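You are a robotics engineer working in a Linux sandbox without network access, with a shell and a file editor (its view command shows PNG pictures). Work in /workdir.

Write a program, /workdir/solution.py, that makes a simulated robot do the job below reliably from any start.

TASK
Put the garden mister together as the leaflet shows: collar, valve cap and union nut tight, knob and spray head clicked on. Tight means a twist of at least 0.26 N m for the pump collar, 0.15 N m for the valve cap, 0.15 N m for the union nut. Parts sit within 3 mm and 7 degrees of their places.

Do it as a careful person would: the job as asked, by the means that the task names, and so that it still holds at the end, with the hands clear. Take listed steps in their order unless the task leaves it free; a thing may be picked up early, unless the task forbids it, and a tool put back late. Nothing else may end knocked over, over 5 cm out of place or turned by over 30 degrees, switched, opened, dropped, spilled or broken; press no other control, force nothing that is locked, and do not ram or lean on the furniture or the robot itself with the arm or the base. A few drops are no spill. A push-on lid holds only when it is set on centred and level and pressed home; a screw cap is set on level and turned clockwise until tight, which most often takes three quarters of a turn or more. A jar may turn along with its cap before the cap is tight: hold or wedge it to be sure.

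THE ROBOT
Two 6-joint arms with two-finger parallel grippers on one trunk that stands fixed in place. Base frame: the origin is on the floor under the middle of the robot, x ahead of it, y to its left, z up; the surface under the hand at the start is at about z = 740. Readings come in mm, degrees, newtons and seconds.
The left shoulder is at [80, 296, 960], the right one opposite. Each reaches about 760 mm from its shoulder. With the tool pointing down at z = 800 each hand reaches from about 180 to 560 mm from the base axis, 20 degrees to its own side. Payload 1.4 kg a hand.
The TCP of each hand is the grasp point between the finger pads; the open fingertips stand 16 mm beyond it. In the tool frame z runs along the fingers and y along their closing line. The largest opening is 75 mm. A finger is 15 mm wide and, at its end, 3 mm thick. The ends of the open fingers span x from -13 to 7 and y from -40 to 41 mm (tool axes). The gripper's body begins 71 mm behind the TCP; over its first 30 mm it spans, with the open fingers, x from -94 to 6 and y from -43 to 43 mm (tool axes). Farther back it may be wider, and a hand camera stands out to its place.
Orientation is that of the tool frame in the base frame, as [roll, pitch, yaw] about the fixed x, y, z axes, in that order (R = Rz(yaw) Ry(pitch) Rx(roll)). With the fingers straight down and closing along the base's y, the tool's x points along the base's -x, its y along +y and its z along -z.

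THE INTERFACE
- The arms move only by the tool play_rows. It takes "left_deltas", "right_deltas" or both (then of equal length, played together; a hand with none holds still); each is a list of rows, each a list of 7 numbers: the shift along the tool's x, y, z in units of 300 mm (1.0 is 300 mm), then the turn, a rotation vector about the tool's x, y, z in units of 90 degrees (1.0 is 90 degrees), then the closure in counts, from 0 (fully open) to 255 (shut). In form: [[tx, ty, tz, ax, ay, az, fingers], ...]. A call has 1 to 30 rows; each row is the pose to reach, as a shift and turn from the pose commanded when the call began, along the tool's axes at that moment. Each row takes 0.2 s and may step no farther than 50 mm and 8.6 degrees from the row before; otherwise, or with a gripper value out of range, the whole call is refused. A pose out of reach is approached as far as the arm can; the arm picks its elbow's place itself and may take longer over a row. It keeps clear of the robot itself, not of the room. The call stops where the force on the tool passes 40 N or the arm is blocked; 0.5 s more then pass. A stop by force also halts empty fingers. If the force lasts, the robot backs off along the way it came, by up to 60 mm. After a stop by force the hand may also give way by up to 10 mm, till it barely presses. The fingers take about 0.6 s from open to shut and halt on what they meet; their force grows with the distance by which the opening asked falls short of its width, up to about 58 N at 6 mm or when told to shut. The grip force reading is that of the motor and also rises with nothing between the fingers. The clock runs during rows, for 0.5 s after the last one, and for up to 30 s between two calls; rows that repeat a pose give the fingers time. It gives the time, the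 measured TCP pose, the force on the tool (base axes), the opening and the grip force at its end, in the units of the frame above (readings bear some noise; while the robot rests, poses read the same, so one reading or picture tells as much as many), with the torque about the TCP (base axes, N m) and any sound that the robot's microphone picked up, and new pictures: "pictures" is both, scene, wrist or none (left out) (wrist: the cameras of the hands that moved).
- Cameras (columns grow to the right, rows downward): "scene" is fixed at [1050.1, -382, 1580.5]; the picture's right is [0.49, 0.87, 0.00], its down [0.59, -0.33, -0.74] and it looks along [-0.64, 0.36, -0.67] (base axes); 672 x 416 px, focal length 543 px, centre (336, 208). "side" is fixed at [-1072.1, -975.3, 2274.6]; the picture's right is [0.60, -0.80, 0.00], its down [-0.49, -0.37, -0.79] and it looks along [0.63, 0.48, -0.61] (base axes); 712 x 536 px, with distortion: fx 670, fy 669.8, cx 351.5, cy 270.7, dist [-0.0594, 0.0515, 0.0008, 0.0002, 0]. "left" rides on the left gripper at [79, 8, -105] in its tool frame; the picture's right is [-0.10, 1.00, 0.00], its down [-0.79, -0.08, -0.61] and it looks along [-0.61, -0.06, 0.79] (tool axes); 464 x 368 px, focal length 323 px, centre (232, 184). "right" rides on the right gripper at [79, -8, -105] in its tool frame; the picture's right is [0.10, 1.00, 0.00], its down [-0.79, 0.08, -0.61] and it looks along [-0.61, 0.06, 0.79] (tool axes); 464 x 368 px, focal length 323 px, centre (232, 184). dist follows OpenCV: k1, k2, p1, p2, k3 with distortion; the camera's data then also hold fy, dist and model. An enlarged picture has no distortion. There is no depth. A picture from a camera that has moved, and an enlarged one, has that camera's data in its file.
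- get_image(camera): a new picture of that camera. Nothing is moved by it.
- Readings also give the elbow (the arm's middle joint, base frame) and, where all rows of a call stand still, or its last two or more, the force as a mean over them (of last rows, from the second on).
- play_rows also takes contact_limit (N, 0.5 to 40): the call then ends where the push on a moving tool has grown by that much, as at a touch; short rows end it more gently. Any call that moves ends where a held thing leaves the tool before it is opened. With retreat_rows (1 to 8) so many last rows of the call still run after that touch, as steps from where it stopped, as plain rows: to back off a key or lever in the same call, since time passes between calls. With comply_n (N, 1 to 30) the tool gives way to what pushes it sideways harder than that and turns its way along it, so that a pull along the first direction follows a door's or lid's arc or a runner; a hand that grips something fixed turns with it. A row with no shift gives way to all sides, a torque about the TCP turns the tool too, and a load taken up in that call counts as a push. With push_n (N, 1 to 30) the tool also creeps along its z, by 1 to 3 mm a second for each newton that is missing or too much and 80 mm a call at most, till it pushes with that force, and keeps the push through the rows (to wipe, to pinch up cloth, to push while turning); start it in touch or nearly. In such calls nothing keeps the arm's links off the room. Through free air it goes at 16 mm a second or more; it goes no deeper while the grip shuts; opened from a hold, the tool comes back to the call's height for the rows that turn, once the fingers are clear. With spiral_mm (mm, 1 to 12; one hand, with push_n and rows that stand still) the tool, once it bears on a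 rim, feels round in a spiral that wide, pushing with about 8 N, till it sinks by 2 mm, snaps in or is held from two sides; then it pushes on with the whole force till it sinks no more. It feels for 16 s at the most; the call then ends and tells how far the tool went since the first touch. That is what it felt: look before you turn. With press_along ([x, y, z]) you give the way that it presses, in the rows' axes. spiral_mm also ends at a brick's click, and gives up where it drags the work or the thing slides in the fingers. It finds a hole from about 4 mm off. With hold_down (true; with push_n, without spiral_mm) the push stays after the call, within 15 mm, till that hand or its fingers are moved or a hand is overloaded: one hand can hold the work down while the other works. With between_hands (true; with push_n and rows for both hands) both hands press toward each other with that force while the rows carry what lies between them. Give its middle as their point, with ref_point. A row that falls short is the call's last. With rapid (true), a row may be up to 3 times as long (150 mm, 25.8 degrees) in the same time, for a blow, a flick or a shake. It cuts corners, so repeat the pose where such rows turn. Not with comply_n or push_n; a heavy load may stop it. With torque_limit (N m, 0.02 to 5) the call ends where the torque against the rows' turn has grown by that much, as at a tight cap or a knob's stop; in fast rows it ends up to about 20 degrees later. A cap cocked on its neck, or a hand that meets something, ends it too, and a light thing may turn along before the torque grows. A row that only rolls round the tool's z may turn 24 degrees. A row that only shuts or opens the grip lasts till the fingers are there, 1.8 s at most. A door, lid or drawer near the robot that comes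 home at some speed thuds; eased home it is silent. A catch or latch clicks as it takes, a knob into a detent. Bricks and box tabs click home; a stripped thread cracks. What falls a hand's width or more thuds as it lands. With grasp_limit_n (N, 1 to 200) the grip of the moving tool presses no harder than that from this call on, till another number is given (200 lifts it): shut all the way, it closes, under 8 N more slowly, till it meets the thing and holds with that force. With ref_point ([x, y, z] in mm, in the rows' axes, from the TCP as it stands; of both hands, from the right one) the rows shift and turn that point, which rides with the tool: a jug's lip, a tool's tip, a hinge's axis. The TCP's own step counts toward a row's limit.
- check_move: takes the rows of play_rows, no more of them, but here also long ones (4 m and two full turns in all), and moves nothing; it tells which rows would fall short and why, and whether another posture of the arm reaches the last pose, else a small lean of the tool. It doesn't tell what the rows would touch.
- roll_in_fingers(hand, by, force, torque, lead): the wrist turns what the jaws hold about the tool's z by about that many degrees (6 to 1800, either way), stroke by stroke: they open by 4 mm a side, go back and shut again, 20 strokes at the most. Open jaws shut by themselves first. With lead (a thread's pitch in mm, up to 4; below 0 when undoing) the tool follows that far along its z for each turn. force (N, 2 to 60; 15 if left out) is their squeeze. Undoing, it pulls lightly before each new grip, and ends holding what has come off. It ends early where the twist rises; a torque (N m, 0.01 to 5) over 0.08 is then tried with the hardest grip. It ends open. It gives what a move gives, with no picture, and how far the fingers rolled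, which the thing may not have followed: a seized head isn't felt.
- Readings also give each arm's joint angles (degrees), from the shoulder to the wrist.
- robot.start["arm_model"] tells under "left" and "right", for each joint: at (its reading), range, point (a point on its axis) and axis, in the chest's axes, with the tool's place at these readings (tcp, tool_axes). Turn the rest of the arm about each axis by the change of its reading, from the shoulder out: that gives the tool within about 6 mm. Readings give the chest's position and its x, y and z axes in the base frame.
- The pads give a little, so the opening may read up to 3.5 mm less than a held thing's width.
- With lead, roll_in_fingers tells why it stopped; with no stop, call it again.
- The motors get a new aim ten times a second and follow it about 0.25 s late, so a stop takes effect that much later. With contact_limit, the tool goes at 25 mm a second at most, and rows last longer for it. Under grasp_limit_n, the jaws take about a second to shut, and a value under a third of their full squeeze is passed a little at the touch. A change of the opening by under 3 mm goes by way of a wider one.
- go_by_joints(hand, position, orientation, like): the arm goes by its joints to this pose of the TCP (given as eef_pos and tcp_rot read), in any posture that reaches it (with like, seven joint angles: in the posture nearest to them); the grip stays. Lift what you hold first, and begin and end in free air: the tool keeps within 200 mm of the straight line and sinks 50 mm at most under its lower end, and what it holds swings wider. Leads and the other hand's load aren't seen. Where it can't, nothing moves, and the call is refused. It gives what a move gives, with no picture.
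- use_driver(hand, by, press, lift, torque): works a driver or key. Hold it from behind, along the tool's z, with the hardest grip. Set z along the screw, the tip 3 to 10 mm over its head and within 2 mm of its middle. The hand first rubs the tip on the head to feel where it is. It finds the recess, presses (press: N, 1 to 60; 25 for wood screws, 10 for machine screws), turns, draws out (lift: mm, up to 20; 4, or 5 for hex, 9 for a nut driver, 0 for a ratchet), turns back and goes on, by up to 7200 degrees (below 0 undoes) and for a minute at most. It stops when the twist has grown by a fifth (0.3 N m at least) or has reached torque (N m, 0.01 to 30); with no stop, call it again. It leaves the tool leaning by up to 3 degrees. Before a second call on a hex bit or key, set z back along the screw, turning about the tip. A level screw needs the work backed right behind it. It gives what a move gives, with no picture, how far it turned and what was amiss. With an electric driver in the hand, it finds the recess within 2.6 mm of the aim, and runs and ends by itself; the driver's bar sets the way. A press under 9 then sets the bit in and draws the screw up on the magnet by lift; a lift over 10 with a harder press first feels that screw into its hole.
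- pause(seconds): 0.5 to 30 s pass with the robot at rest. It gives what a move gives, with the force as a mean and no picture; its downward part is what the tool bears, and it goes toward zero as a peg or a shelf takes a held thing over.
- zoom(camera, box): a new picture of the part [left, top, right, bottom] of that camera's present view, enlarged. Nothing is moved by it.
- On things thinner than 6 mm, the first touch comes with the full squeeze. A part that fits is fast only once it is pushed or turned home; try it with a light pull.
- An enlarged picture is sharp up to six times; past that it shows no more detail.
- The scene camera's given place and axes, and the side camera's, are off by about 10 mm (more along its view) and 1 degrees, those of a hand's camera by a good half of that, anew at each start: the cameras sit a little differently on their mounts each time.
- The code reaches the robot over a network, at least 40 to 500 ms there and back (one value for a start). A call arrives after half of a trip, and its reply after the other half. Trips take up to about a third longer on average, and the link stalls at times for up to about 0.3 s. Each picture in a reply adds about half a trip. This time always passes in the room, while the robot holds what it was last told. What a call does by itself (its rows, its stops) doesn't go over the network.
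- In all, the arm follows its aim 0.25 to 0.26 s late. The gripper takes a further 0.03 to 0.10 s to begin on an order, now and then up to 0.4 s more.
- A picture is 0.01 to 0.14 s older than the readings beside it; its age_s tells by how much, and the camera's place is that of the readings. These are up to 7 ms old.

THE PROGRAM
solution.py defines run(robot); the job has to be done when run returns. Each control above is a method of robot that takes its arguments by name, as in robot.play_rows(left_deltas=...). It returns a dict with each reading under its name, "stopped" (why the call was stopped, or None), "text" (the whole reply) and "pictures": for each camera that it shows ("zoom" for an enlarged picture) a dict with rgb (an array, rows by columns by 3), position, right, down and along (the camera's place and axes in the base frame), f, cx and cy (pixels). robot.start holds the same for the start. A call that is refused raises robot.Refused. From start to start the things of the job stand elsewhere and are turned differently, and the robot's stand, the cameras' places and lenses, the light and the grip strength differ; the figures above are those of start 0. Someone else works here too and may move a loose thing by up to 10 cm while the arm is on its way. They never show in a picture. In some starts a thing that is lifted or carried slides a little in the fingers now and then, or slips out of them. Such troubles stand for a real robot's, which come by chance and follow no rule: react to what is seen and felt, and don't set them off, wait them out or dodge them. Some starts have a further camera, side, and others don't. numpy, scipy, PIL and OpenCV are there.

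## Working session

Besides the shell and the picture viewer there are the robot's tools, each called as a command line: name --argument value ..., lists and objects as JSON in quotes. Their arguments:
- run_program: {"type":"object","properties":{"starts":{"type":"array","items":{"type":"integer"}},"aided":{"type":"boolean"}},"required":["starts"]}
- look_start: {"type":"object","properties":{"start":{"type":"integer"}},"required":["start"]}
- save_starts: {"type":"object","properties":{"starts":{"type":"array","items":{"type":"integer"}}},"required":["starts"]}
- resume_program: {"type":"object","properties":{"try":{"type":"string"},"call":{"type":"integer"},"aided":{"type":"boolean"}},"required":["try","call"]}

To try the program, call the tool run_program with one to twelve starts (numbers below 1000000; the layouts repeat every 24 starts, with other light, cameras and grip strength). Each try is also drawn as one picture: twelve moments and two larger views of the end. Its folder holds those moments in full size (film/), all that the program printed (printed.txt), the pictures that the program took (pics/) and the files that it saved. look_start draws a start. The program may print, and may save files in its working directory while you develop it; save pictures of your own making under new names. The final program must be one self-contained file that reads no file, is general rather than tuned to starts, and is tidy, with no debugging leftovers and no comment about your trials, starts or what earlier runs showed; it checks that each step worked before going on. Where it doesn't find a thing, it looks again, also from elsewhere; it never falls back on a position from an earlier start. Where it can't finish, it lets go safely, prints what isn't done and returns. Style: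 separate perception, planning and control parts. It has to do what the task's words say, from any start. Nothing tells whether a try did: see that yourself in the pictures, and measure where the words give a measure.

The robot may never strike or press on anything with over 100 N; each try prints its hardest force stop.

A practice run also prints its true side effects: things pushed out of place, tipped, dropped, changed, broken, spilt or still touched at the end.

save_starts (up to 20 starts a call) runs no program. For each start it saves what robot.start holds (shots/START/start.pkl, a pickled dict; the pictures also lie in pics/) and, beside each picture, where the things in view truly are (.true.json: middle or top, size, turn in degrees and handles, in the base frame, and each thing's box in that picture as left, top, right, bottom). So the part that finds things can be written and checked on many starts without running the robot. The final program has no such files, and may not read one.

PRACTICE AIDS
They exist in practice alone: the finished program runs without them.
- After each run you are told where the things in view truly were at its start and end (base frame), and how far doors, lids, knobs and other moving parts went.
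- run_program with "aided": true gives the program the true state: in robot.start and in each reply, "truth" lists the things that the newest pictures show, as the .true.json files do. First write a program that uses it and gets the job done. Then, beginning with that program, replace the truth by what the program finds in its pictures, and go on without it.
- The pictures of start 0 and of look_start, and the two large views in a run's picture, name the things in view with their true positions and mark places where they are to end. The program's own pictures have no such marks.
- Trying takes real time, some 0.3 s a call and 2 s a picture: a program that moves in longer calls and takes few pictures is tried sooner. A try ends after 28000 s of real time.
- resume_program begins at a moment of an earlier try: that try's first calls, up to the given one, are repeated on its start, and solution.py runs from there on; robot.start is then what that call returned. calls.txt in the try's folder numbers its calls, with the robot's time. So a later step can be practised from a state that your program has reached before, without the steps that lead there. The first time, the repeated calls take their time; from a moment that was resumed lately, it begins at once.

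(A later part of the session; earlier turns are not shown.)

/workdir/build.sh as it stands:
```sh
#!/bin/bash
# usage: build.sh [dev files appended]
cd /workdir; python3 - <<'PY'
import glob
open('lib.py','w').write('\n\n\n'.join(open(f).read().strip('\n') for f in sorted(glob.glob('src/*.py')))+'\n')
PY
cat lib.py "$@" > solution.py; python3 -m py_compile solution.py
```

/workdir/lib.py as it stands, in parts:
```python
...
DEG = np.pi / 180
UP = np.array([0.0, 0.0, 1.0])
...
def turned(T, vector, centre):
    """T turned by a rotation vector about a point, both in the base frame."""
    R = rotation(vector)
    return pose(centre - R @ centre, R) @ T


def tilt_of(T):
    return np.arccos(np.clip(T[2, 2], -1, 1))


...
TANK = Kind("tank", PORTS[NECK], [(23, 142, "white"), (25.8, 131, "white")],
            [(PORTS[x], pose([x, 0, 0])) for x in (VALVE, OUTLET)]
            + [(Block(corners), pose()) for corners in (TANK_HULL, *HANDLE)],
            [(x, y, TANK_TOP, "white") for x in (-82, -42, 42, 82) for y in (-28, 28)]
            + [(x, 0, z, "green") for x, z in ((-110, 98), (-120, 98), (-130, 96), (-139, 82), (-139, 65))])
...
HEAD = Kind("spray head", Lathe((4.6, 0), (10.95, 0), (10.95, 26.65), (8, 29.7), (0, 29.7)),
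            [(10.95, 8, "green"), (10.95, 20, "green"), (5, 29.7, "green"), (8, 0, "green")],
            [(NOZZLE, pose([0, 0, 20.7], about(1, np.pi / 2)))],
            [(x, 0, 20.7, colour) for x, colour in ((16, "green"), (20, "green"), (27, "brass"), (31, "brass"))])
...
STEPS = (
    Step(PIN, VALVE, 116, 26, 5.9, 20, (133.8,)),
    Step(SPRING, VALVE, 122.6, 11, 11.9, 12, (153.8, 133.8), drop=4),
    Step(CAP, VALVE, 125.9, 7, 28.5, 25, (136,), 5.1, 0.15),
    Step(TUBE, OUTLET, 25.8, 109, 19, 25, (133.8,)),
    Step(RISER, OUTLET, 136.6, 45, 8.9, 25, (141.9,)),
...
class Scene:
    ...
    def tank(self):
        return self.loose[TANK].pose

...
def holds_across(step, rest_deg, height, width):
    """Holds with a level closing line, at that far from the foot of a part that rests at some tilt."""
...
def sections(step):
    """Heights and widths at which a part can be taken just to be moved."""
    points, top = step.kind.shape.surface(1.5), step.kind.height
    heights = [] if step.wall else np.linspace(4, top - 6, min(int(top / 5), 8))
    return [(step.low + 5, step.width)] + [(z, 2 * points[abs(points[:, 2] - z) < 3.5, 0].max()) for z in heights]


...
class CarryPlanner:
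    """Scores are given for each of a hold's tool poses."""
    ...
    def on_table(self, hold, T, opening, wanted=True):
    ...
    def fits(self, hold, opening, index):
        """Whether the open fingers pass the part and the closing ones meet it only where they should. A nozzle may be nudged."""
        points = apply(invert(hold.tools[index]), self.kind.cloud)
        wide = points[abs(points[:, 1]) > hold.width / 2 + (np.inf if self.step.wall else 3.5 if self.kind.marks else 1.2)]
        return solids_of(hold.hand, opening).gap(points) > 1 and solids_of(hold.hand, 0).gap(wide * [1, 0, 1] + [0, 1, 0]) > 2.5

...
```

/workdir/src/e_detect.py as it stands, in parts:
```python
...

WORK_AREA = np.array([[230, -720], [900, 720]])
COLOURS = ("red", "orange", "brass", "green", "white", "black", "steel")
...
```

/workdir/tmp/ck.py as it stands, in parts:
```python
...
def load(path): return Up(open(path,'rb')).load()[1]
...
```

```bash
cd /workdir && cat src/i_carry.py src/m_skills.py
```

```text
# ======================================================================================
# Planning: how to carry a part to the mister, if need be by way of the table
# ======================================================================================

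SPINS = pose(np.zeros((len(YAWS), 3)), about(2, YAWS))
PUTTING_SPOTS = box(np.arange(320, 621, 20), np.arange(-480, 481, 20), (0,))


@dataclass(eq=False)
class Hold:
    """A way to have a part between the fingers: tool poses in the part's axes, all around it."""

    hand: str
    tools: np.ndarray
    width: float
    tilt: int = 0  # of the fingers to the part's axis, in degrees


@lru_cache(maxsize=None)
def holds_across(step, rest_deg, height, width):
    """Holds with a level closing line, at that far from the foot of a part that rests at some tilt."""
    T = step.kind.tilted(rest_deg * DEG)
    point = apply(T, height * UP)
    return [Hold(hand, SPINS @ invert(T) @ grasp_poses(point, max(-5, 0.6 - point[2]), yaw, lean * DEG, aside), width,
                 (lean + side * rest_deg + 180) % 360 - 180)
            for lean in range(-30 if rest_deg else 0, 76, 5) for yaw, side in ((0, 1), (np.pi, -1))[:1 + (0 < rest_deg < 170)]
            for hand in HANDS for aside in {step.wall, -step.wall}]


def holds_by_lip():
    """Holds of the barrel by the two faces of its flange. The hand lies on its side, in which way it reaches farthest."""
    turns = [hand_rotation(0.0, np.pi / 2) @ about(2, side * np.pi / 2) for side in (-1, 1)]
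    return [Hold(hand, SPINS @ pose([-23.2, 0, 95.3] - R @ PINCH, R), 7.6, 90) for hand in HANDS for R in turns]


def sections(step):
    """Heights and widths at which a part can be taken just to be moved."""
    points, top = step.kind.shape.surface(1.5), step.kind.height
    heights = [] if step.wall else np.linspace(4, top - 6, min(int(top / 5), 8))
    return [(step.low + 5, step.width)] + [(z, 2 * points[abs(points[:, 2] - z) < 3.5, 0].max()) for z in heights]


@dataclass
class Taking:
    """How to take a loose part, and whether it can go to the mister in that grip."""

    hand: str
    tool: np.ndarray  # in the part's axes
    width: float
    opening: float
    score: float
    final: bool


@dataclass
class Load:
    """A part in a hand."""

    kind: Kind
    grip: np.ndarray  # its pose in the tool's axes
    width: float
    final: bool
    slid: bool = False


@dataclass
class Raking:
    """Shut fingers that bear on the far rim of a part and draw it nearer."""

    hand: str
    tool: np.ndarray  # in the part's axes
    pull: np.ndarray
    score: float


def lifting_height(scene, step, T):
    """How far a part at T has to rise to come free of its socket or of the mister."""
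    if scene.floor(T[:3, 3]) > TRAY_Z:
        return hovering_height(scene, step) - T[2, 3] + step.kind.clearing(tilt_of(T), 0)
    return 45 if step.kind is TUBE else 30


class CarryPlanner:
    """Scores are given for each of a hold's tool poses."""

    def __init__(self, scene, step):
        self.scene, self.step, self.kind, self.room = scene, step, step.kind, Room(scene, without=[step.kind])
        self.seat = scene.tank @ step.place(step.set_on + step.drop)
        self.footprints = cKDTree(self.room.points[:, :2])
        self.mister_scores = {}

    def on_mister(self, hold, least_gap=1.5):
        if hold not in self.mister_scores:
            tools, rise = self.seat @ hold.tools, (hovering_height(self.scene, self.step) - self.seat[2, 3]) * UP
            paths = np.stack([tools, shifted(tools, rise / 2), shifted(tools, rise), backed(tools, 20), backed(tools)], 1)
            self.mister_scores[hold] = ease(self.room, solids_of(hold.hand, hold.width + 9), paths, least_gap)
        return self.mister_scores[hold]

    def on_table(self, hold, T, opening, wanted=True):
        tools, solids = T @ hold.tools, solids_of(hold.hand, opening)
        lift = shifted(tools, lifting_height(self.scene, self.step, T) * UP)
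        paths = np.stack([tools, backed(tools, 15), backed(tools, 40), backed(tools), lift], 1)
        scores = np.full(len(tools), -np.inf)
        clear = wanted & (solids.fingertips(tools) > T[2, 3] - self.kind.clearing(tilt_of(T), 0) - 0.8)
        if clear.any():
            scores[clear] = ease(self.room, solids, paths[clear], stretch=True)
        return scores

    def fits(self, hold, opening, index):
        """Whether the open fingers pass the part and the closing ones meet it only where they should. A nozzle may be nudged."""
        points = apply(invert(hold.tools[index]), self.kind.cloud)
        wide = points[abs(points[:, 1]) > hold.width / 2 + (np.inf if self.step.wall else 3.5 if self.kind.marks else 1.2)]
        return solids_of(hold.hand, opening).gap(points) > 1 and solids_of(hold.hand, 0).gap(wide * [1, 0, 1] + [0, 1, 0]) > 2.5

    def takings(self, hold, T, onward):
        """The openings with which a part at T can be taken, each with its scores, which add to those of the way onward."""
        for room, cost in ((16, 0), (9, 0.7)):
            opening = min(hold.width + room, FULL_OPENING)
            scores = self.on_table(hold, T, opening, np.isfinite(onward)) - cost
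            for i in np.flatnonzero(np.isfinite(scores)):
                scores[i] = scores[i] if self.fits(hold, opening, i) else -np.inf
            if np.isfinite(scores).any():
                yield opening, scores + onward
                if scores.max() > -0.7:
                    return

    def best_taking(self, T, places, final):
        """The nearer a hold is to one from above, the better it serves on the mister or to set a fallen part upright."""
        rest_deg, best = 0 if stands(T) else round(tilt_of(T) / DEG), None
        holds = [(abs(hold.tilt - 15) / (30 if final else 8) if rest_deg else hold.tilt / 30 + 0.3 * (place != places[0]), hold)
                 for place in places for hold in holds_across(self.step, rest_deg, *place)
                 if not final or abs(hold.tilt - 5) < 86]
        holds += [(3.5, hold) for hold in holds_by_lip()] if self.kind is BARREL and not final and not rest_deg else []
        for cost, hold in sorted(holds, key=lambda pair: pair[0]):
            if best and best.score > -cost:
                break
            onward = self.on_mister(hold) - cost if final else np.array([-cost])
            if onward.max() <= (best.score if best else -np.inf):
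                continue
            for opening, scores in self.takings(hold, T, onward if self.kind.marks else onward.max()):
                if scores.max() > (best.score if best else -np.inf):
                    best = Taking(hold.hand, hold.tools[scores.argmax()], hold.width, opening, scores.max(), final)
        return best

    def direct(self, T):
        """The best way to take a part at T that also serves on the mister, or None. A lying head is taken below its nozzle."""
        return self.best_taking(T, [(5 if self.kind is HEAD and T[2, 2] < 0.7 else self.step.low + 5, self.step.width)], True)

    def anyhow(self, T):
        """The best way to take a part at T at all, or None."""
        return self.best_taking(T, sections(self.step), False)

    def raking(self, T):
        """The best way to draw a part nearer that no hand can take, or None. The hand lies on its side to reach farther."""
        points, options = apply(T, self.kind.shape.surface(1.5)), []
        for hand in HANDS:
            for aside in np.array([0, 15, -15, 30, -30]) * DEG:
                yaw = bearing(points.mean(0) - arm_base(hand)) + aside
                out = heading(yaw)
                free = [self.footprints.query((points[::9] - way * out)[:, :2])[0].min() > 3 for way in range(10, 71, 10)]
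                way = 10 * (free + [False]).index(False)
                rim = points[(points @ (UP + 0.35 * out)).argmax()]
                if way <= 10:
                    continue
                for short, lean, side in product(np.arange(0, self.kind.radius, 5), range(44, 77, 3), (-1, 1)):
                    R = hand_rotation(yaw, lean * DEG) @ about(2, side * np.pi / 2)
                    tool = pose(rim - short * out - R @ [0, -3.9 * np.sign(R[2, 1]), 11], R)
                    options.append(Raking(hand, tool, -way * out, way / 15 - short / 2 - lean / 10 - 3 * abs(aside)))
        for raking in options:
            ends = np.array([raking.tool, shifted(raking.tool, raking.pull)])
            path = np.concatenate([ends, shifted(ends, 15 * UP), [backed(shifted(ends[0], 15 * UP))]])
            raking.score += 0.3 * ease(self.room, solids_of(raking.hand, 0), path[None], stretch=True)[0]
        best = max(options, key=lambda raking: raking.score, default=None)
        return replace(best, tool=invert(T) @ best.tool) if best and np.isfinite(best.score) else None

    def placing(self, hand, load):
        """The pose on the mister to which a held part is best brought, or None."""
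        hold = Hold(hand, (SPINS if not self.kind.marks else pose()[None]) @ invert(load.grip), load.width)
        scores = self.on_mister(hold, -1)
        return self.seat @ hold.tools[scores.argmax()] @ load.grip if np.isfinite(scores).any() else None

    def spots(self, hand):
        """Free places on the table: a few in easy reach of that hand and of both, and more from all over."""
        spots = PUTTING_SPOTS[self.scene.overhang(PUTTING_SPOTS) < -15 - self.kind.radius]
        free = self.footprints.query(spots[:, :2])[0] - self.kind.radius
        spots, room = spots[free >= 14], np.minimum(free[free >= 14], 70)
        reaches = {h: np.linalg.norm((spots - arm_base(h))[:, :2], axis=1) for h in HANDS}
        handy = list({(room - 0.3 * np.max([abs(reaches[h] - reach) for h in hands], 0)).argmax() for hands, reach in (
            ([hand], 470), ([hand], 570), (HANDS, 470), ([hand], 370), (HANDS, 570), ([hand], 630))})
        more = []
        for i in np.argsort(-room, kind="stable"):
            if reaches[hand][i] < 660 and np.linalg.norm(spots[handy + more] - spots[i], axis=1).min() > 45:
                more.append(i)
        return [[pose(spot + self.scene.floor(spot) * UP) for spot in spots[chosen]] for chosen in (handy, more)]

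    def releases(self, hand, load, opening):
        """For each way to rest, the nearest attitude in which the hand can let the part go: (cost, attitude, rest)."""
        kind, solids, spin, found = self.kind, solids_of(hand, opening), np.pi / 2 - bearing(load.grip[1]), {}
        for tilt in sorted(filter(kind.surely_settles, range(-179, 181)), key=lambda tilt: abs(abs(tilt) - kind.settles(tilt))):
            attitude, rest = kind.tilted(tilt * DEG, spin), np.sign(tilt) * kind.settles(tilt)
            tool = attitude @ invert(load.grip)
            if rest not in found and solids.lowest(tool) > 2 and solids.fingertips(tool) > -0.7:
                found[rest] = abs(tilt - rest) / 6 + abs(rest) / 10, attitude, kind.tilted(rest * DEG, spin)
        return found.values()

    def settings(self, hand, load, spots):
        """Yields ways to put a held part down at some spots: (score, pose when let go, pose at rest)."""
        opening = min(load.width + 12, FULL_OPENING)
        for (cost, attitude, rest), spot in product(self.releases(hand, load, opening), spots):
            scores = self.on_table(Hold(hand, SPINS @ attitude @ invert(load.grip), load.width), spot, opening)
            while np.isfinite(scores).any():
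                i = scores.argmax()
                place = spot @ SPINS[i]
                if self.footprints.query(apply(place @ rest, self.kind.cloud)[:, :2])[0].min() > 8:
                    yield scores[i] - cost, place @ attitude, place @ rest
                scores[abs(wrap(YAWS - YAWS[i])) < (np.inf if stands(rest) and not self.kind.marks else 28 * DEG)] = -np.inf

    def putting_down(self, hand, load):
        """The pose on the table in which a held part is best let go for a new grip, or None."""
        best_total, best, dead_end = -np.inf, None, -50
        for spots in self.spots(hand):
            for score, release, rest in sorted(self.settings(hand, load, spots), key=lambda setting: -setting[0])[:24]:
                if score - 1.5 > best_total:
                    onward = self.direct(rest)
                    total = score + (onward.score if onward else dead_end)
                    best_total, best = (total, release) if total > best_total else (best_total, best)
            if best_total > dead_end:
                break
        return best


def plan_taking(scene, step, choosy):
    """A taking or raking for a loose part, or None. If choosy, a part is rather put down once than carried awkwardly."""
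    planner, T = CarryPlanner(scene, step), scene.loose[step.kind].pose
    direct = planner.direct(T)
    if direct and (direct.score > -4.5 or not choosy or not step.kind.surely_settles(0)):
        return direct
    relay = planner.anyhow(T)
    return relay if relay and (not direct or relay.score > direct.score + 2.5) else direct or planner.raking(T)




# ======================================================================================
# Control: taking a part and fitting it
# ======================================================================================

RAKING_FORCE = 2.5
NUDGES = [np.zeros(3)] * 3 + list(1.1 * heading(np.arange(6) * 2 * np.pi / 3 + np.arange(6) // 3 * np.pi / 3))


class Skill:
    def __init__(self, observer):
        self.observer, self.link, self.scene, self.mover = observer, observer.link, observer.scene, observer.mover


class Insertion(Skill):
    """Lowers a held part into its place. Its own hand's camera and the free hand's watch it from two sides."""

    def __init__(self, observer, step, hand, rot):
        super().__init__(observer)
        self.step, self.kind, self.hand, self.rot = step, step.kind, hand, rot
        self.lookers, self.alignment, self.clicks = [hand], None, self.link.clicks
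        self.top = stack_top(self.scene, step)

    @property
    def clicked(self):
        return self.step.clicks and self.link.clicks > self.clicks

    @property
    def part(self):
        return self.alignment.part(self.link.tool(self.hand))

    @property
    def doubt(self):
        return self.alignment.doubt(self.link.tool(self.hand))

    @property
    def protrusion(self):
        """How far the part's foot is below the fingertips."""
        tool = self.link.tool(self.hand)
        return solids_of(self.hand, 0).fingertips(tool) - (tool @ self.alignment.grip)[2, 3]

    def above(self, height):
        """The part's pose with its foot at that height over the port."""
        return pose(apply(self.scene.tank, [self.step.port, 0, height]), self.rot)

    def watch(self, gate):
        """Brings the free hand's camera to where it sees the part meet a gate, across the last camera's view."""
        link, scene, kind, helper, load = self.link, self.scene, self.kind, other(self.hand), self.mover.loads[self.hand]
        tools = [self.above(height) @ invert(load.grip) for height in (gate + 8, self.top + 25, self.step.seat)]
        held = kind.body(self.above(gate + 8))
        features = [apply(scene.tank, scene.top_ring(self.step.port, gate + 1)),
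                    apply(held.pose, kind.cloud[kind.cloud[:, 2] < 12][::3])]
        features += [apply(held.pose, kind.cloud[kind.cloud[:, 0] > 20])] if kind.marks else []
        other_arm = np.concatenate([self.mover.cloud(self.hand, q)
                                    for q in scene.arms[self.hand].joints(np.array(tools + [backed(tools[2])]))])
        last = self.lookers[-1]
        eye = ((tools[0] if last == self.hand else link.tool(last)) @ scene.arms[last].mount)[:3, 3]
        joints = plan_viewpoint(Room(scene, (), other_arm), helper, self.above(gate)[:3, 3], features,
                                [scene.mister(), held, hand_body(self.hand, load.width, tools[0])], eye)
        if joints is not None:
            link.set_opening(helper, 3)
            self.mover.travel(helper, joints)
            self.lookers = [self.hand, helper]

    def views(self, height):
        """Views of where the part's foot meets the mister, at about that height, or else of the whole of both."""
        kind, alignment = self.kind, self.alignment
        if height is None:
            points = np.concatenate([apply(self.scene.tank, TANK.cloud[TANK.cloud[:, 2] > TANK_TOP + 1]),
                                     apply(self.part, kind.cloud)])
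        else:
            ring = np.append(alignment.spot[:2], height - 5) + max(kind.radius, 12) * heading(np.arange(8) * np.pi / 4)
            points = np.concatenate([ring, ring - 16 * UP, apply(self.part, kind.cloud[kind.cloud[:, 2] < 28])])
        return list(filter(None, [self.link.closeup(hand, apply(alignment.seen_by(hand), points), 6) for hand in self.lookers]))

    def look(self, height=None, other_guesses=()):
        """Brings the alignment up to date. If a camera misses the part, that may have slid in the fingers."""
        views, mister, tool = self.views(height), self.scene.mister(), self.link.tool(self.hand)
        found, self.alignment = max(((guess.take_in(height, views, mister, tool), guess)
                                     for guess in (self.alignment, *other_guesses)), key=lambda f: f[0][:, 1].sum())
        if (found[:, 1] < 0).any():
            looser = copy(self.alignment)
            looser.loosen(1, 1, 3.5)
            again = looser.take_in(height, views, mister, tool)
            found, self.alignment = (again, looser) if again.sum() > found.sum() + 1.2 else (found, self.alignment)
        if not (found > 0).any(0).all():
            raise Trouble(f"the {self.kind.name} and the tank do not show as expected")

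    def first_look(self):
        """A part that is not round may have turned as it was gripped, so several turns are tried."""
        load, spot = self.observer.check_load(self.hand), self.above(self.step.gates[0])[:3, 3]
        self.alignment, *others = [Alignment(self.hand, spot, self.kind, load.grip @ pose(rot=about(2, spin * DEG)), load.slid)
                                   for spin in ((0, -7, 7, -14, 14) if self.kind.marks else (0,))]
        self.look(None, others)

    def hover(self, gate, nudge):
        """Brings the part over a gate, as the cameras see it, and the higher the less sure they are."""
        link, hand = self.link, self.hand
        goal = shifted(self.above(gate + np.clip(3 + 2.5 * self.doubt, 5, 14)), nudge)
        for _ in range(4):
            link.reach(hand, self.alignment.tool_for(goal), step=8)
            self.look(goal[2, 3])
            shift, turn = distance(self.part, goal)
            if shift < 1.2 and turn < 1.5 * DEG:
                break
        link.reach(hand, self.alignment.tool_for(goal), tolerance=0.7)

    def sink(self, height):
        """Lowers the part's foot to a height. Returns by how much it falls short."""
        link, hand, way = self.link, self.hand, self.part[2, 3] - TABLE_Z - height
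        link.slide(hand, shifted(link.aim(hand), -way * UP), step=3 if way < 20 else 5, contact_limit=9)
        if link.crowded:
            raise Trouble("the watching arm is in the way")
        return self.part[2, 3] - TABLE_Z - height + 0.3 * max(link.force(hand)[2] - 1.5, 0)

    def enter(self, gate, height):
        """Takes the foot through a gate. A second viewpoint helps where the first leaves doubt or has misled."""
        for attempt, nudge in enumerate(NUDGES):
            self.hover(gate, nudge)
            if attempt == 2 or attempt < 2 and self.doubt > 0.9:
                self.watch(gate)
                self.alignment.loosen(0.05, 1, 0)
                self.look()
                self.hover(gate, nudge)
            if self.sink(height) < 3 or self.clicked:
                return
            self.link.slide(self.hand, self.alignment.tool_for(self.above(gate + 6)), step=5)
            self.alignment.loosen(0.05, 0.05, 0.6)
        raise Trouble(f"the {self.kind.name} does not go in")

    def run(self):
        step, link, hand = self.step, self.link, self.hand
        self.mover.travel(hand, self.scene.arms[hand].joints(self.above(self.top + 25) @ invert(self.mover.loads[hand].grip)))
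        self.watch(step.gates[0])
        self.first_look()
        if self.top > step.gates[0] + 1:
            link.reach(hand, self.alignment.tool_for(self.above(self.top + 8)), step=8, corrections=0)
        end = step.seat + step.rest + step.drop - 1
        if step.drop:
            end = max(end, step.gates[-1] + 1.5 - self.protrusion)
        for gate in step.gates:
            self.enter(gate, max(gate - 5, end))
        short = self.sink(end) if step.gates[-1] - 5 > end and not self.clicked else 0
        tank = self.alignment.seen_by(hand) @ self.scene.tank
        if short > 12:
            raise Trouble(f"the {self.kind.name} is stuck on its way in")
        if short > 3 and self.kind is SPRING and not self.observer.spring_is_around_pin(hand, tank):
            raise Trouble("the valve spring has missed the pin")
        for force in (8, 14, 20) if step.clicks else ():
            if not self.clicked:
                link.press(hand, force)


class Fitter(Skill):
    """Each skill ends with the hands in free air, also when it gives up."""

    def approach(self, kind, hand, hold):
        """Brings the tool to a pose given in a loose part's axes, with a last look on the way. Returns the part's pose."""
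        link, T = self.link, self.scene.loose[kind].pose
        self.mover.travel(hand, self.scene.arms[hand].joints(backed(T @ hold)))
        try:
            T = self.observer.locate(hand, kind, T)
            link.reach(hand, backed(T @ hold, 25), corrections=0)
            if not self.observer.inspect(hand, kind, T, resting_prior(kind, T, 1.4)):
                link.reach(hand, backed(T @ hold), corrections=0)
                T = self.observer.locate(hand, kind, T)
                link.reach(hand, backed(T @ hold, 25), corrections=0)
            link.reach(hand, backed(T @ hold, 4), step=7)
        except Trouble:
            link.slide(hand, backed(T @ hold))
            raise
        link.slide(hand, T @ hold, step=2)
        return T

    def pick(self, step, taking):
        link, scene, kind, hand = self.link, self.scene, step.kind, taking.hand
        link.set_opening(hand, taking.opening)
        T = self.approach(kind, hand, taking.tool)
        link.grip(hand, 0, grasp_limit_n=step.squeeze)
        if not self.mover.grips(hand, taking.width):
            self.mover.let_go(hand, taking.opening)
            self.mover.withdraw(hand)
            raise Trouble(f"the fingers did not close on the {kind.name}")
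        grip = invert(link.tool(hand)) @ T
        grip[1, 3] -= apply(grip @ taking.tool, PINCH)[1]
        self.mover.loads[hand] = Load(kind, grip, taking.width, taking.final)
        del scene.loose[kind]
        if not self.mover.lift(hand, lifting_height(scene, step, T)):
            raise Trouble(f"the {kind.name} did not come up")
        scene.solve()

    def rake(self, kind, raking):
        link, scene, hand, T = self.link, self.scene, raking.hand, self.scene.loose[kind].pose
        link.set_opening(hand, 0)
        T = self.approach(kind, hand, invert(T) @ shifted(T @ raking.tool, 12 * UP))
        tool = T @ raking.tool
        link.slide(hand, tool, step=4)
        link.stay(hand, 4, push=-RAKING_FORCE * UP)
        link.slide(hand, shifted(tool, raking.pull), step=4)
        self.mover.lift(hand, 20)
        self.mover.withdraw(hand)
        scene.lose(kind, T[:3, 3] + raking.pull)

    def put_down(self, hand, T):
        """Lets the held part go at T. Unless it stands there, it has to be looked for anew."""
        link, scene, load = self.link, self.scene, self.mover.loads[hand]
        self.mover.travel(hand, scene.arms[hand].joints(shifted(T, 30 * UP) @ invert(load.grip)))
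        tool = T @ invert(self.observer.check_load(hand).grip)
        link.reach(hand, shifted(tool, 6 * UP), step=8)
        link.slide(hand, shifted(link.aim(hand), -9 * UP), step=2, contact_limit=6)
        self.mover.let_go(hand, load.width + 12)
        self.mover.withdraw(hand)
        scene.lose(load.kind, T[:3, 3])
        if tilt_of(T) < 12 * DEG:
            upright = levelled(T, pose(), np.zeros(3))
            scene.place(load.kind, shifted(upright, (scene.floor(T[:3, 3]) - T[2, 3]) * UP))
            self.observer.locate(hand, load.kind, scene.loose[load.kind].pose)
            scene.solve()

    def fit(self, step, hand, rot):
        """Sets the held part in its place and lets it go. Returns whether it was heard to click."""
        load, insertion = self.mover.loads[hand], Insertion(self.observer, step, hand, rot)
        try:
            insertion.run()
        except Trouble:
            self.mover.lift(hand, max(hovering_height(self.scene, step) - (self.link.tool(hand) @ load.grip)[2, 3], 0))
            raise
        self.mover.let_go(hand, load.width + 9)
        self.mover.withdraw(hand)
        self.scene.fitted[step.kind] = step.place(step.set_on)
        return insertion.clicked
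```

```bash
cd /workdir/tmp && for f in ck.py t45.py t57.py t58.py; do echo "--- $f"; cat $f; done; sed -n 285,351p ../src/f_scene.py | head -5; sed -n 1,25p ../src/p_job.py; grep -n "HEAD = \|HEAD," ../src/b_parts.py
```

```text
--- ck.py
import sys,os,json,pickle,io,re,glob,time
sys.path.insert(0,'/workdir')
from lib import *
import lib
from PIL import Image
np.set_printoptions(suppress=True,linewidth=200,precision=1)
class Up(pickle.Unpickler):
    def persistent_load(s,p): return None if p[0]=='robot' else KINDS[p[1]] if p[0]=='kind' else STEPS[p[1]] if p[0]=='step' else getattr(lib,p[1])
def load(path): return Up(open(path,'rb')).load()[1]
def pic(d,n,name='zoom'):
    f=glob.glob(f'{d}/pics/{n:03d}_{name}*.png')[0]; j=json.load(open(f[:-3]+'json')); j['rgb']=np.array(Image.open(f).convert('RGB')); return j
def zoom(d,n):
    calls=[l.split() for l in open(d+'/calls.txt')]; k=[int(c[0]) for c in calls if c[-1]=='zoom'].index(n)
    f=sorted(glob.glob(d+'/pics/*_zoom.png'),key=lambda f:int(os.path.basename(f).split('_')[0]))[k]
    j=json.load(open(f[:-3]+'json')); j['rgb']=np.array(Image.open(f).convert('RGB')); return j
--- t45.py
from ck import *
import lib
new=SPRING.shape; old=Lathe((4.65, 0), (5.95, 0), (5.95, 19.3), (4.65, 19.3), (4.65, 0))
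def images(d):
    fs=sorted([f for f in glob.glob(d+'/pics/*_left.png')+glob.glob(d+'/pics/*_right.png')],key=lambda f:int(os.path.basename(f).split('_')[0]))
    for f in fs:
        if os.path.basename(f).startswith('000'): continue
        j=json.load(open(f[:-3]+'json')); j['rgb']=np.array(Image.open(f).convert('RGB')); yield f,j,('left' if '_left' in f else 'right')
def mkview(L,p,h,op=3):
    J=inverse(h,camera_pose(p)@invert(L.given_mount[h])); T=L.arms[h].tool(J); return View(p,h,J,T@L.arms[h].mount,[hand_body(h,op,T)])
if __name__=='__main__':
  for d in sorted(glob.glob('/workdir/runs/03[56]_*')):
    job=load(d+'/ck_survey.pkl'); T=job.scene.loose[SPRING].pose; F=[Finder(mkview(job.link,p,h)) for _,(f,p,h) in zip(range(14),images(d))]
    out=[]
    for sh in (old,new):
        SPRING.shape=sh; template.cache_clear(); H=[x for f in F for x in hints_in(f,[SPRING])]
        near=[np.linalg.norm((x.middle-T[:3,3])[:2])<18 for x in H]
        out.append((np.round(sorted([x.score for x,n in zip(H,near) if n])[::-1][:3],2).tolist(),np.round(sorted([x.score for x,n in zip(H,near) if not n])[::-1][:3],2).tolist()))
    print(d[14:],*out,flush=True)
--- t57.py
from t45 import *
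def show(S,step,T):
    S.place(step.kind,T); t=time.time(); g=plan_taking(S,step,False); print(step.kind.name,g and (g.hand,round(g.score,1),getattr(g,'final','rake'),round(np.arccos(-g.tool[2,2])/DEG),S.arms[g.hand].joints(T@g.tool)/DEG),round(time.time()-t))
    if g and not getattr(g,'final',True):
        del S.loose[step.kind]; R=CarryPlanner(S,step).putting_down(g.hand,Load(step.kind,invert(g.tool),g.width,False)); print('  down',R is not None and (R[:3,3],tilt_of(R)/DEG))
d='/workdir/runs/040_start12'; S=load(d+'/ck_seal.pkl').scene; del S.fitted[SEAL]
show(S,STEPS[6],S.tank@pose([-2.9,-1.5,140.8],about(1,5*DEG)))
d='/workdir/runs/040_start15'; job=load(d+'/ck_survey.pkl'); S=job.scene; T=S.tank; U=turned(T,np.pi*UP,T[:3,3]); S.place(TANK,U)
F=[Finder(mkview(job.link,p,h)) for _,(f,p,h) in zip(range(14),images(d))]
H=sorted([x for f in F for x in hints_in(f,[HEAD],tank=U)],key=lambda x:-x.score); x=H[0]
s=sight(x.view,HEAD.body(x.pose),resting_prior(HEAD,x.pose,4)); print(s.quality,convincing(s,HEAD),len(nozzle_matches(s)),s.weak_side,s.pose)
for st in STEPS[:-2]: S.loose.pop(st.kind,None); S.fitted[st.kind]=st.place()
show(S,STEPS[-2],s.pose)
im=x.view.picture['rgb'].copy()
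for u in x.view.project(s.points): cv2.circle(im,tuple(int(a) for a in u),0,(255,255,0),-1)
Image.fromarray(im[::-1,::-1]).resize((928,736)).save('/workdir/tmp/v.png')
--- t58.py
from t45 import *
d='/workdir/runs/040_start15'; job=load(d+'/ck_survey.pkl'); S=job.scene; T=S.tank; U=turned(T,np.pi*UP,T[:3,3]); S.place(TANK,U)
z=heading(141*DEG); x=unit(heading(51*DEG)-0.15*UP); T=pose(np.array([236,-294,751.])-14.85*z,np.column_stack([x,np.cross(z,x),z]))
for n,h in ((61,'left'),(71,'left'),(83,'right'),(125,'right')):
    v=mkview(job.link,zoom(d,n),h); s=sight(v,HEAD.body(T),resting_prior(HEAD,T,4)); print(n,round(s.quality,2),len(nozzle_matches(s)),round(s.weak_side,2),apply(s.pose,HEAD.centre),bearing(s.pose[:3,2])/DEG,s.pose[2,:3])
    if n==83: B=s.pose
for st in STEPS[:-2]: S.loose.pop(st.kind,None); S.fitted[st.kind]=st.place()
pickle.dump(B,open('head15.pkl','wb'))
step=STEPS[-2]; S.place(HEAD,B); t=time.time(); P=CarryPlanner(S,step)
for g in (P.direct(B),P.anyhow(B)):
    print(g and (g.hand,round(g.score,1),g.final,round(np.arccos(-g.tool[2,2])/DEG),g.opening,apply(g.tool,PINCH),S.arms[g.hand].joints(B@g.tool)/DEG),round(time.time()-t))
    if g and not g.final:
        del S.loose[HEAD]; R=CarryPlanner(S,step).putting_down(g.hand,Load(HEAD,invert(g.tool),g.width,False)); print('  down',R is not None and (R[:3,3],tilt_of(R)/DEG))
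S.loose.pop(HEAD,None)
for f,p,h in list(images(d))[:42]:
    F=Finder(mkview(job.link,p,h)); H=[x for x in hints_in(F,[HEAD],tank=U) if np.linalg.norm(x.middle[:2]-[236,-294])<45]
    if H: print(os.path.basename(f),[(round(float(x.score),2),round(tilt_of(x.pose)/DEG),round(bearing(x.pose[:3,2])/DEG),round(np.linalg.norm(x.middle-apply(B,HEAD.centre)))) for x in H], round(np.linalg.norm(F.view.eye-B[:3,3])))
        self.state, self.covariance = np.zeros(18), np.zeros((18, 18))
        self.loosen(1, 1, 2 if slid else 1)

    def loosen(self, *shares):
        """Goes on from what is known now, with these shares of the first doubt added to the three twists."""


# ======================================================================================
# The job
# ======================================================================================

ATTEMPTS = 11


def sits_well(step, seat, above_seat):
    """Whether a pose on the mister is the right one. It cannot be too low, so that is put down to the picture."""
    off = twist_between(step.place(above_seat), seat)
    return off[2] < 2.5 and np.hypot(*off[:2]) < 3.5 and np.hypot(*off[3:5]) < 4 * DEG and abs(off[5]) < 6 * DEG


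class Job:
    """Works through the leaflet. What comes next follows from where the part is: lost, loose, held or on the mister."""

    def __init__(self, robot):
        self.scene = Scene()
        self.link = Link(robot, self.scene)
        self.mover = Mover(self.link, self.scene)
        self.observer = Observer(self.link, self.scene, self.mover)
        self.fitter, self.screwer = Fitter(self.observer), Screwer(self.observer)
        self.done = []
246:HEAD = Kind("spray head", Lathe((4.6, 0), (10.95, 0), (10.95, 26.65), (8, 29.7), (0, 29.7)),
252:KINDS = (TANK, PIN, SPRING, CAP, TUBE, RISER, NUT, SEAL, BARREL, PLUNGER, BUSH, COLLAR, HEAD, KNOB)
303:    Step(HEAD, OUTLET, 196.3, 12, 22, 40, (210,), 6),
```

```bash
cd /workdir && sed -n 120,307p src/b_parts.py
```

```text
        return hit

    def about(self, point):
        """The same body with its origin at a point."""
        return Body([(shape, pose(-point) @ self.pose @ seat) for shape, seat in self.pieces], pose(point))

    def outline(self, eye, step):
        """Points and tangents of the edges that the body itself does not hide from the eye."""
        points, tangents = [], []
        for shape, seat in self.pieces:
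            T = self.pose @ seat
            for p, t in shape.edges(apply(invert(T), eye), step):
                points.append(apply(T, p))
                tangents.append(t @ T[:3, :3].T)
        points, tangents = np.concatenate(points), np.concatenate(tangents)
        seen = ~self.blocks(eye, points)
        return points[seen], tangents[seen]


@dataclass(eq=False)
class Kind:
    """What a part looks like. Its origin is on its axis at its foot.

    `colours` are rings (radius, height, colour) on the round main shape. A part that is not round has `extras`,
    further shapes with their poses, and `marks`, coloured points (x, y, z, colour) that tell how it is turned.
    `clarity` is the share of the model's edges that truly show.
    """

    name: str
    shape: Lathe
    colours: list
    extras: list = field(default_factory=list)
    marks: list = field(default_factory=list)
    clarity: float = 1.0

    @property
    def radius(self):
        return self.shape.profile[:, 0].max()

    @property
    def height(self):
        return self.shape.profile[:, 1].max()

    @property
    def centre(self):
        return (self.shape.profile[:, 1].min() + self.height) / 2 * UP

    @cached_property
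    def cloud(self):
        """Points all over the part's surface."""
        points = np.concatenate([apply(seat, shape.surface(5)) for shape, seat in self.body(pose()).pieces])
        return thinned(points, 9 if np.ptp(points[:, 0]) > 150 else 4.5)

    def body(self, T):
        return Body([(self.shape, pose())] + self.extras, T)

    def clearing(self, tilt, height):
        """How far above the floor the point of the axis at some height is when the part is tilted."""
        radii, heights = np.vstack([self.shape.profile, [0, 0]]).T
        return (radii * abs(np.sin(tilt)) - (heights - height) * np.cos(tilt)).max()

    def tilted(self, tilt, spin=0.0):
        """The part's pose when it touches the floor with its middle over the origin."""
        return pose(self.clearing(tilt, self.centre[2]) * UP, about(1, tilt) @ about(2, spin)) @ pose(-self.centre)

    @lru_cache(maxsize=None)
    def settles(self, tilt_deg):
        """The tilt, in whole degrees, at which the part comes to rest when it is let go at another."""
        tilt_deg, balance = min(abs(tilt_deg), 360 - abs(tilt_deg)), self.cloud[:, 2].mean()
        lowest = min((tilt_deg, tilt_deg - 1, tilt_deg + 1), key=lambda tilt: self.clearing(tilt * DEG, balance))
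        return tilt_deg if lowest == tilt_deg else self.settles(lowest)

    def surely_settles(self, tilt_deg):
        return self.settles(tilt_deg - 9) == self.settles(tilt_deg) == self.settles(tilt_deg + 9)

    @cached_property
    def rests(self):
        """The tilts, in whole degrees, at which the part may be found after a fall. The spring is alike at both ends."""
        rests = {0} | {self.settles(tilt) for tilt in range(181) if self.surely_settles(tilt)}
        return [0] if self is TANK else sorted(rests - {180} if self is SPRING else rests)


def threaded_port(outer, bore, top):
    return Lathe((outer, 117), (outer, TANK_TOP), (outer, top - 0.85), (outer - 0.85, top), (bore + 1.1, top),
                 (bore, top - 1.1), (bore, 110), open_ends=True)


TANK_TOP, VALVE, NECK, OUTLET = 118.0, 67.0, 0.0, -67.0
PORTS = {VALVE: threaded_port(10.9, 6.66, 133.8), NECK: threaded_port(25.8, 20.05, 142), OUTLET: threaded_port(10.9, 4.37, 133.8)}
TANK_HULL = [(sx * x, sy * y, z) for sx in (-1, 1) for sy in (-1, 1) for z, inset in ((0, 0), (106, 0), (TANK_TOP - 0.5, 12))
             for x, y in ((98 - inset, 30), (92 - inset, 50 - inset), (70, 58 - inset))]
HANDLE = [box(xs, (-8, 8), zs) for xs, zs in (((-144, -128), (20, 102)), ((-128, -98), (20, 36)), ((-128, -98), (86, 102)))]
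NOZZLE = Lathe((5.95, 10), (5.95, 24), (6.45, 24), (6.45, 30), (2.4, 36), (0, 36), open_ends=True)

TANK = Kind("tank", PORTS[NECK], [(23, 142, "white"), (25.8, 131, "white")],
            [(PORTS[x], pose([x, 0, 0])) for x in (VALVE, OUTLET)]
            + [(Block(corners), pose()) for corners in (TANK_HULL, *HANDLE)],
            [(x, y, TANK_TOP, "white") for x in (-82, -42, 42, 82) for y in (-28, 28)]
            + [(x, 0, z, "green") for x, z in ((-110, 98), (-120, 98), (-130, 96), (-139, 82), (-139, 65))])
PIN = Kind("valve pin", Lathe((0, 0), (6.45, 0), (6.45, 6.4), (2.95, 6.4), (2.95, 36.8), (2, 37.8), (0, 37.8)),
           [(6.45, 3, "red"), (3.5, 0, "red"), (4.7, 6.4, "red"), (2.95, 18, "red"), (2.95, 30, "red")])
SPRING = Kind("valve spring", Coil(4.65, 5.85, 19.3, 2.83),
              [(5.95, 5, "steel"), (5.95, 14, "steel"), (5.3, 19.3, "steel"), (5.3, 0, "steel")], clarity=0.85)
CAP = Kind("valve cap", Lathe((11.5, 0), (14.55, 0), (14.55, 19.9), (13.5, 21), (3.65, 21), (3.65, 18), (11.5, 18), (11.5, 0)),
           [(14.55, 10, "red"), (7, 21, "red"), (11.5, 21, "red"), (13, 0, "red"), (8, 18, "red")])
TUBE = Kind("dip tube", Lathe((0, 0), (4.1, 0), (4.1, 108), (9.55, 108), (9.55, 116.1), (4.3, 116.1), (4.3, 110), (0, 110)),
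            [(4.1, z, "white") for z in (45, 65, 85)] + [(7.2, 116.1, "white")])
RISER = Kind("riser pipe", Lathe((0, 0), (3.7, 0), (3.7, 5.5), (9.5, 5.5), (9.5, 8.4), (4.47, 8.4), (4.47, 72.2), (3.28, 73.4),
                                 (0, 73.4)),
             [(7.2, 8.4, "brass")] + [(4.47, z, "brass") for z in (25, 45, 65)])
NUT = Kind("union nut", Lathe((11.5, 0), (14.55, 0), (14.55, 23.85), (13.5, 24.9), (5.1, 24.9), (5.1, 22), (11.5, 22), (11.5, 0)),
           [(14.55, 12, "black"), (8, 24.9, "black"), (11.5, 24.9, "black"), (13, 0, "black"), (8, 22, "black")])
SEAL = Kind("neck seal", Lathe((18.5, 0), (19.7, 0), (19.7, 3.6), (25.45, 3.6), (25.45, 8.8), (19.6, 8.8), (18.5, 7.7),
                               (18.5, 0)),
            [(22.3, 8.8, "black"), (25.45, 6, "black"), (23, 3.6, "black")], clarity=0.85)
BARREL = Kind("pump barrel", Lathe((0, 0), (18.07, 0), (18.07, 91.5), (25.5, 91.5), (25.5, 99.15), (16.8, 99.15), (15.33, 97.7),
                                   (15.33, 5), (0, 5)),
              [(18.07, 25, "white"), (18.07, 60, "white"), (21, 99.15, "white"), (10, 0, "white")])
PLUNGER = Kind("pump plunger", Lathe((0, 0), (13.9, 0), (14.9, 1), (14.9, 12.85), (6, 12.85), (6, 133.5), (4.5, 135), (0, 135)),
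               [(10.5, 12.85, "black"), (9, 0, "black")] + [(6, z, "white") for z in (40, 80, 120)])
BUSH = Kind("guide bush", Lathe((6.35, 0), (15, 0), (15, 7.2), (20, 7.2), (20, 9.8), (11, 9.8), (11, 22), (10, 23), (6.35, 23),
                                (6.35, 0)),
            [(15.5, 9.8, "orange"), (11, 16, "orange"), (8.3, 23, "orange"), (11, 0, "orange"), (18, 7.2, "orange")])
COLLAR = Kind("pump collar", Lathe((26.5, 0), (29.75, 0), (29.75, 27.7), (28.05, 29.4), (11.7, 29.4), (11.7, 26.8), (26.5, 26.8),
                                   (26.5, 0)),
              [(29.75, 14, "black"), (16, 29.4, "black"), (24, 29.4, "black"), (28, 0, "black"), (19, 26.8, "black")])
HEAD = Kind("spray head", Lathe((4.6, 0), (10.95, 0), (10.95, 26.65), (8, 29.7), (0, 29.7)),
            [(10.95, 8, "green"), (10.95, 20, "green"), (5, 29.7, "green"), (8, 0, "green")],
            [(NOZZLE, pose([0, 0, 20.7], about(1, np.pi / 2)))],
            [(x, 0, 20.7, colour) for x, colour in ((16, "green"), (20, "green"), (27, "brass"), (31, "brass"))])
KNOB = Kind("pump knob", Lathe((6.2, 0), (11, 0), (11, 17.55), (19.95, 17.55), (19.95, 26), (16.45, 29.55), (0, 29.55)),
            [(19.95, 22, "green"), (6, 29.55, "green"), (14, 29.55, "green"), (8.6, 0, "green"), (16, 17.55, "green")])
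KINDS = (TANK, PIN, SPRING, CAP, TUBE, RISER, NUT, SEAL, BARREL, PLUNGER, BUSH, COLLAR, HEAD, KNOB)


@dataclass(eq=False)
class Step:
    """A line of the leaflet. Heights of a part are those of its foot above the table."""

    kind: Kind
    port: float        # where along the tank it goes
    seat: float        # its height when home
    low: float         # how near its foot the fingers reach
    width: float       # its width there
    squeeze: float     # N
    gates: tuple       # the heights at which it has to find its way into or over something
    rest: float = 0    # how far above its seat it comes to rest before it is screwed or clicked on
    twist: float = 0   # N m at which it counts as tight, if it is screwed on
    drop: float = 0    # how far it is left to slide down by itself
    wall: float = 0    # the radius of its wall, if it is so soft that it has to be taken by that

    @property
    def pitch(self):
        """How far a screwed part sinks per radian."""
        return self.rest / THREAD_TURN

    @property
    def clicks(self):
        return self.rest > 0 and not self.twist

    @property
    def set_on(self):
        """How far above its seat it is let go."""
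        return self.rest if self.twist else 0

    def place(self, above_seat=0.0):
        """Its pose on the tank."""
        return pose([self.port, 0, self.seat + above_seat], about(2, -np.pi / 2))


THREAD_TURN = 915 * DEG  # from resting on the thread to tight
STEPS = (
    Step(PIN, VALVE, 116, 26, 5.9, 20, (133.8,)),
    Step(SPRING, VALVE, 122.6, 11, 11.9, 12, (153.8, 133.8), drop=4),
    Step(CAP, VALVE, 125.9, 7, 28.5, 25, (136,), 5.1, 0.15),
    Step(TUBE, OUTLET, 25.8, 109, 19, 25, (133.8,)),
    Step(RISER, OUTLET, 136.6, 45, 8.9, 25, (141.9,)),
    Step(NUT, OUTLET, 125.9, 9, 28.5, 25, (210, 135), 5.1, 0.15),
    Step(SEAL, NECK, 138.4, 4, 7, 12, (142,), wall=22),
    Step(BARREL, NECK, 55.4, 91, 50, 25, (147.2,)),
    Step(PLUNGER, NECK, 59.5, 108, 12, 25, (154.8,)),
    Step(BUSH, NECK, 147.6, 14, 22, 20, (194.5, 154.6)),
    Step(COLLAR, NECK, 131.3, 11, 58.5, 30, (154.8,), 7.8, 0.26),
    Step(HEAD, OUTLET, 196.3, 12, 22, 40, (210,), 6),
    Step(KNOB, NECK, 178, 18, 40, 40, (194.5,), 5),
)
```

```bash
cd /workdir && sed -i 's/WORK_AREA = np.array(\[\[230, -720\]/WORK_AREA = np.array([[200, -720]/' src/e_detect.py && ./build.sh dev/h.py && cd tmp && export OMP_NUM_THREADS=1 && cat > t59.py <<'E'
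from t45 import *
d='/workdir/runs/040_start15'; job=load(d+'/ck_survey.pkl'); S=job.scene; T=S.tank; U=turned(T,np.pi*UP,T[:3,3]); S.place(TANK,U)
B=pickle.load(open('head15.pkl','rb'))
for st in STEPS[:-2]: S.loose.pop(st.kind,None); S.fitted[st.kind]=st.place()
step=STEPS[-2]; print(HEAD.rests, tilt_of(B)/DEG, B[:3,0], [T[:2,3] for T in S.trays], S.tank[:2,3])
P=CarryPlanner(S,step)
rest=round(tilt_of(B)/DEG)
for place in sections(step):
    out=[]
    for hold in holds_across(step,rest,*place):
        if hold.hand!='right': continue
        sc=P.on_table(hold,B,hold.width+9)
        ok=[i for i in np.flatnonzero(np.isfinite(sc)) if P.fits(hold,hold.width+9,i)]
        if len(ok): out.append((hold.tilt,round(float(sc[ok].max()),1)))
    print(np.round(place,1),out,flush=True)
E
python3 t59.py
```

```text
[0, 90, 180] 90.84690088950349 [ 0.6  0.7 -0.2] [array([421., 312.]), array([ 430., -342.])] [454.   13.5]
[17 22] []
[ 4.  21.9] [(-106, -2.6)]
[ 8.9 21.9] []
[13.8 21.9] []
[18.8 21.9] []
[23.7 21.9] []
```

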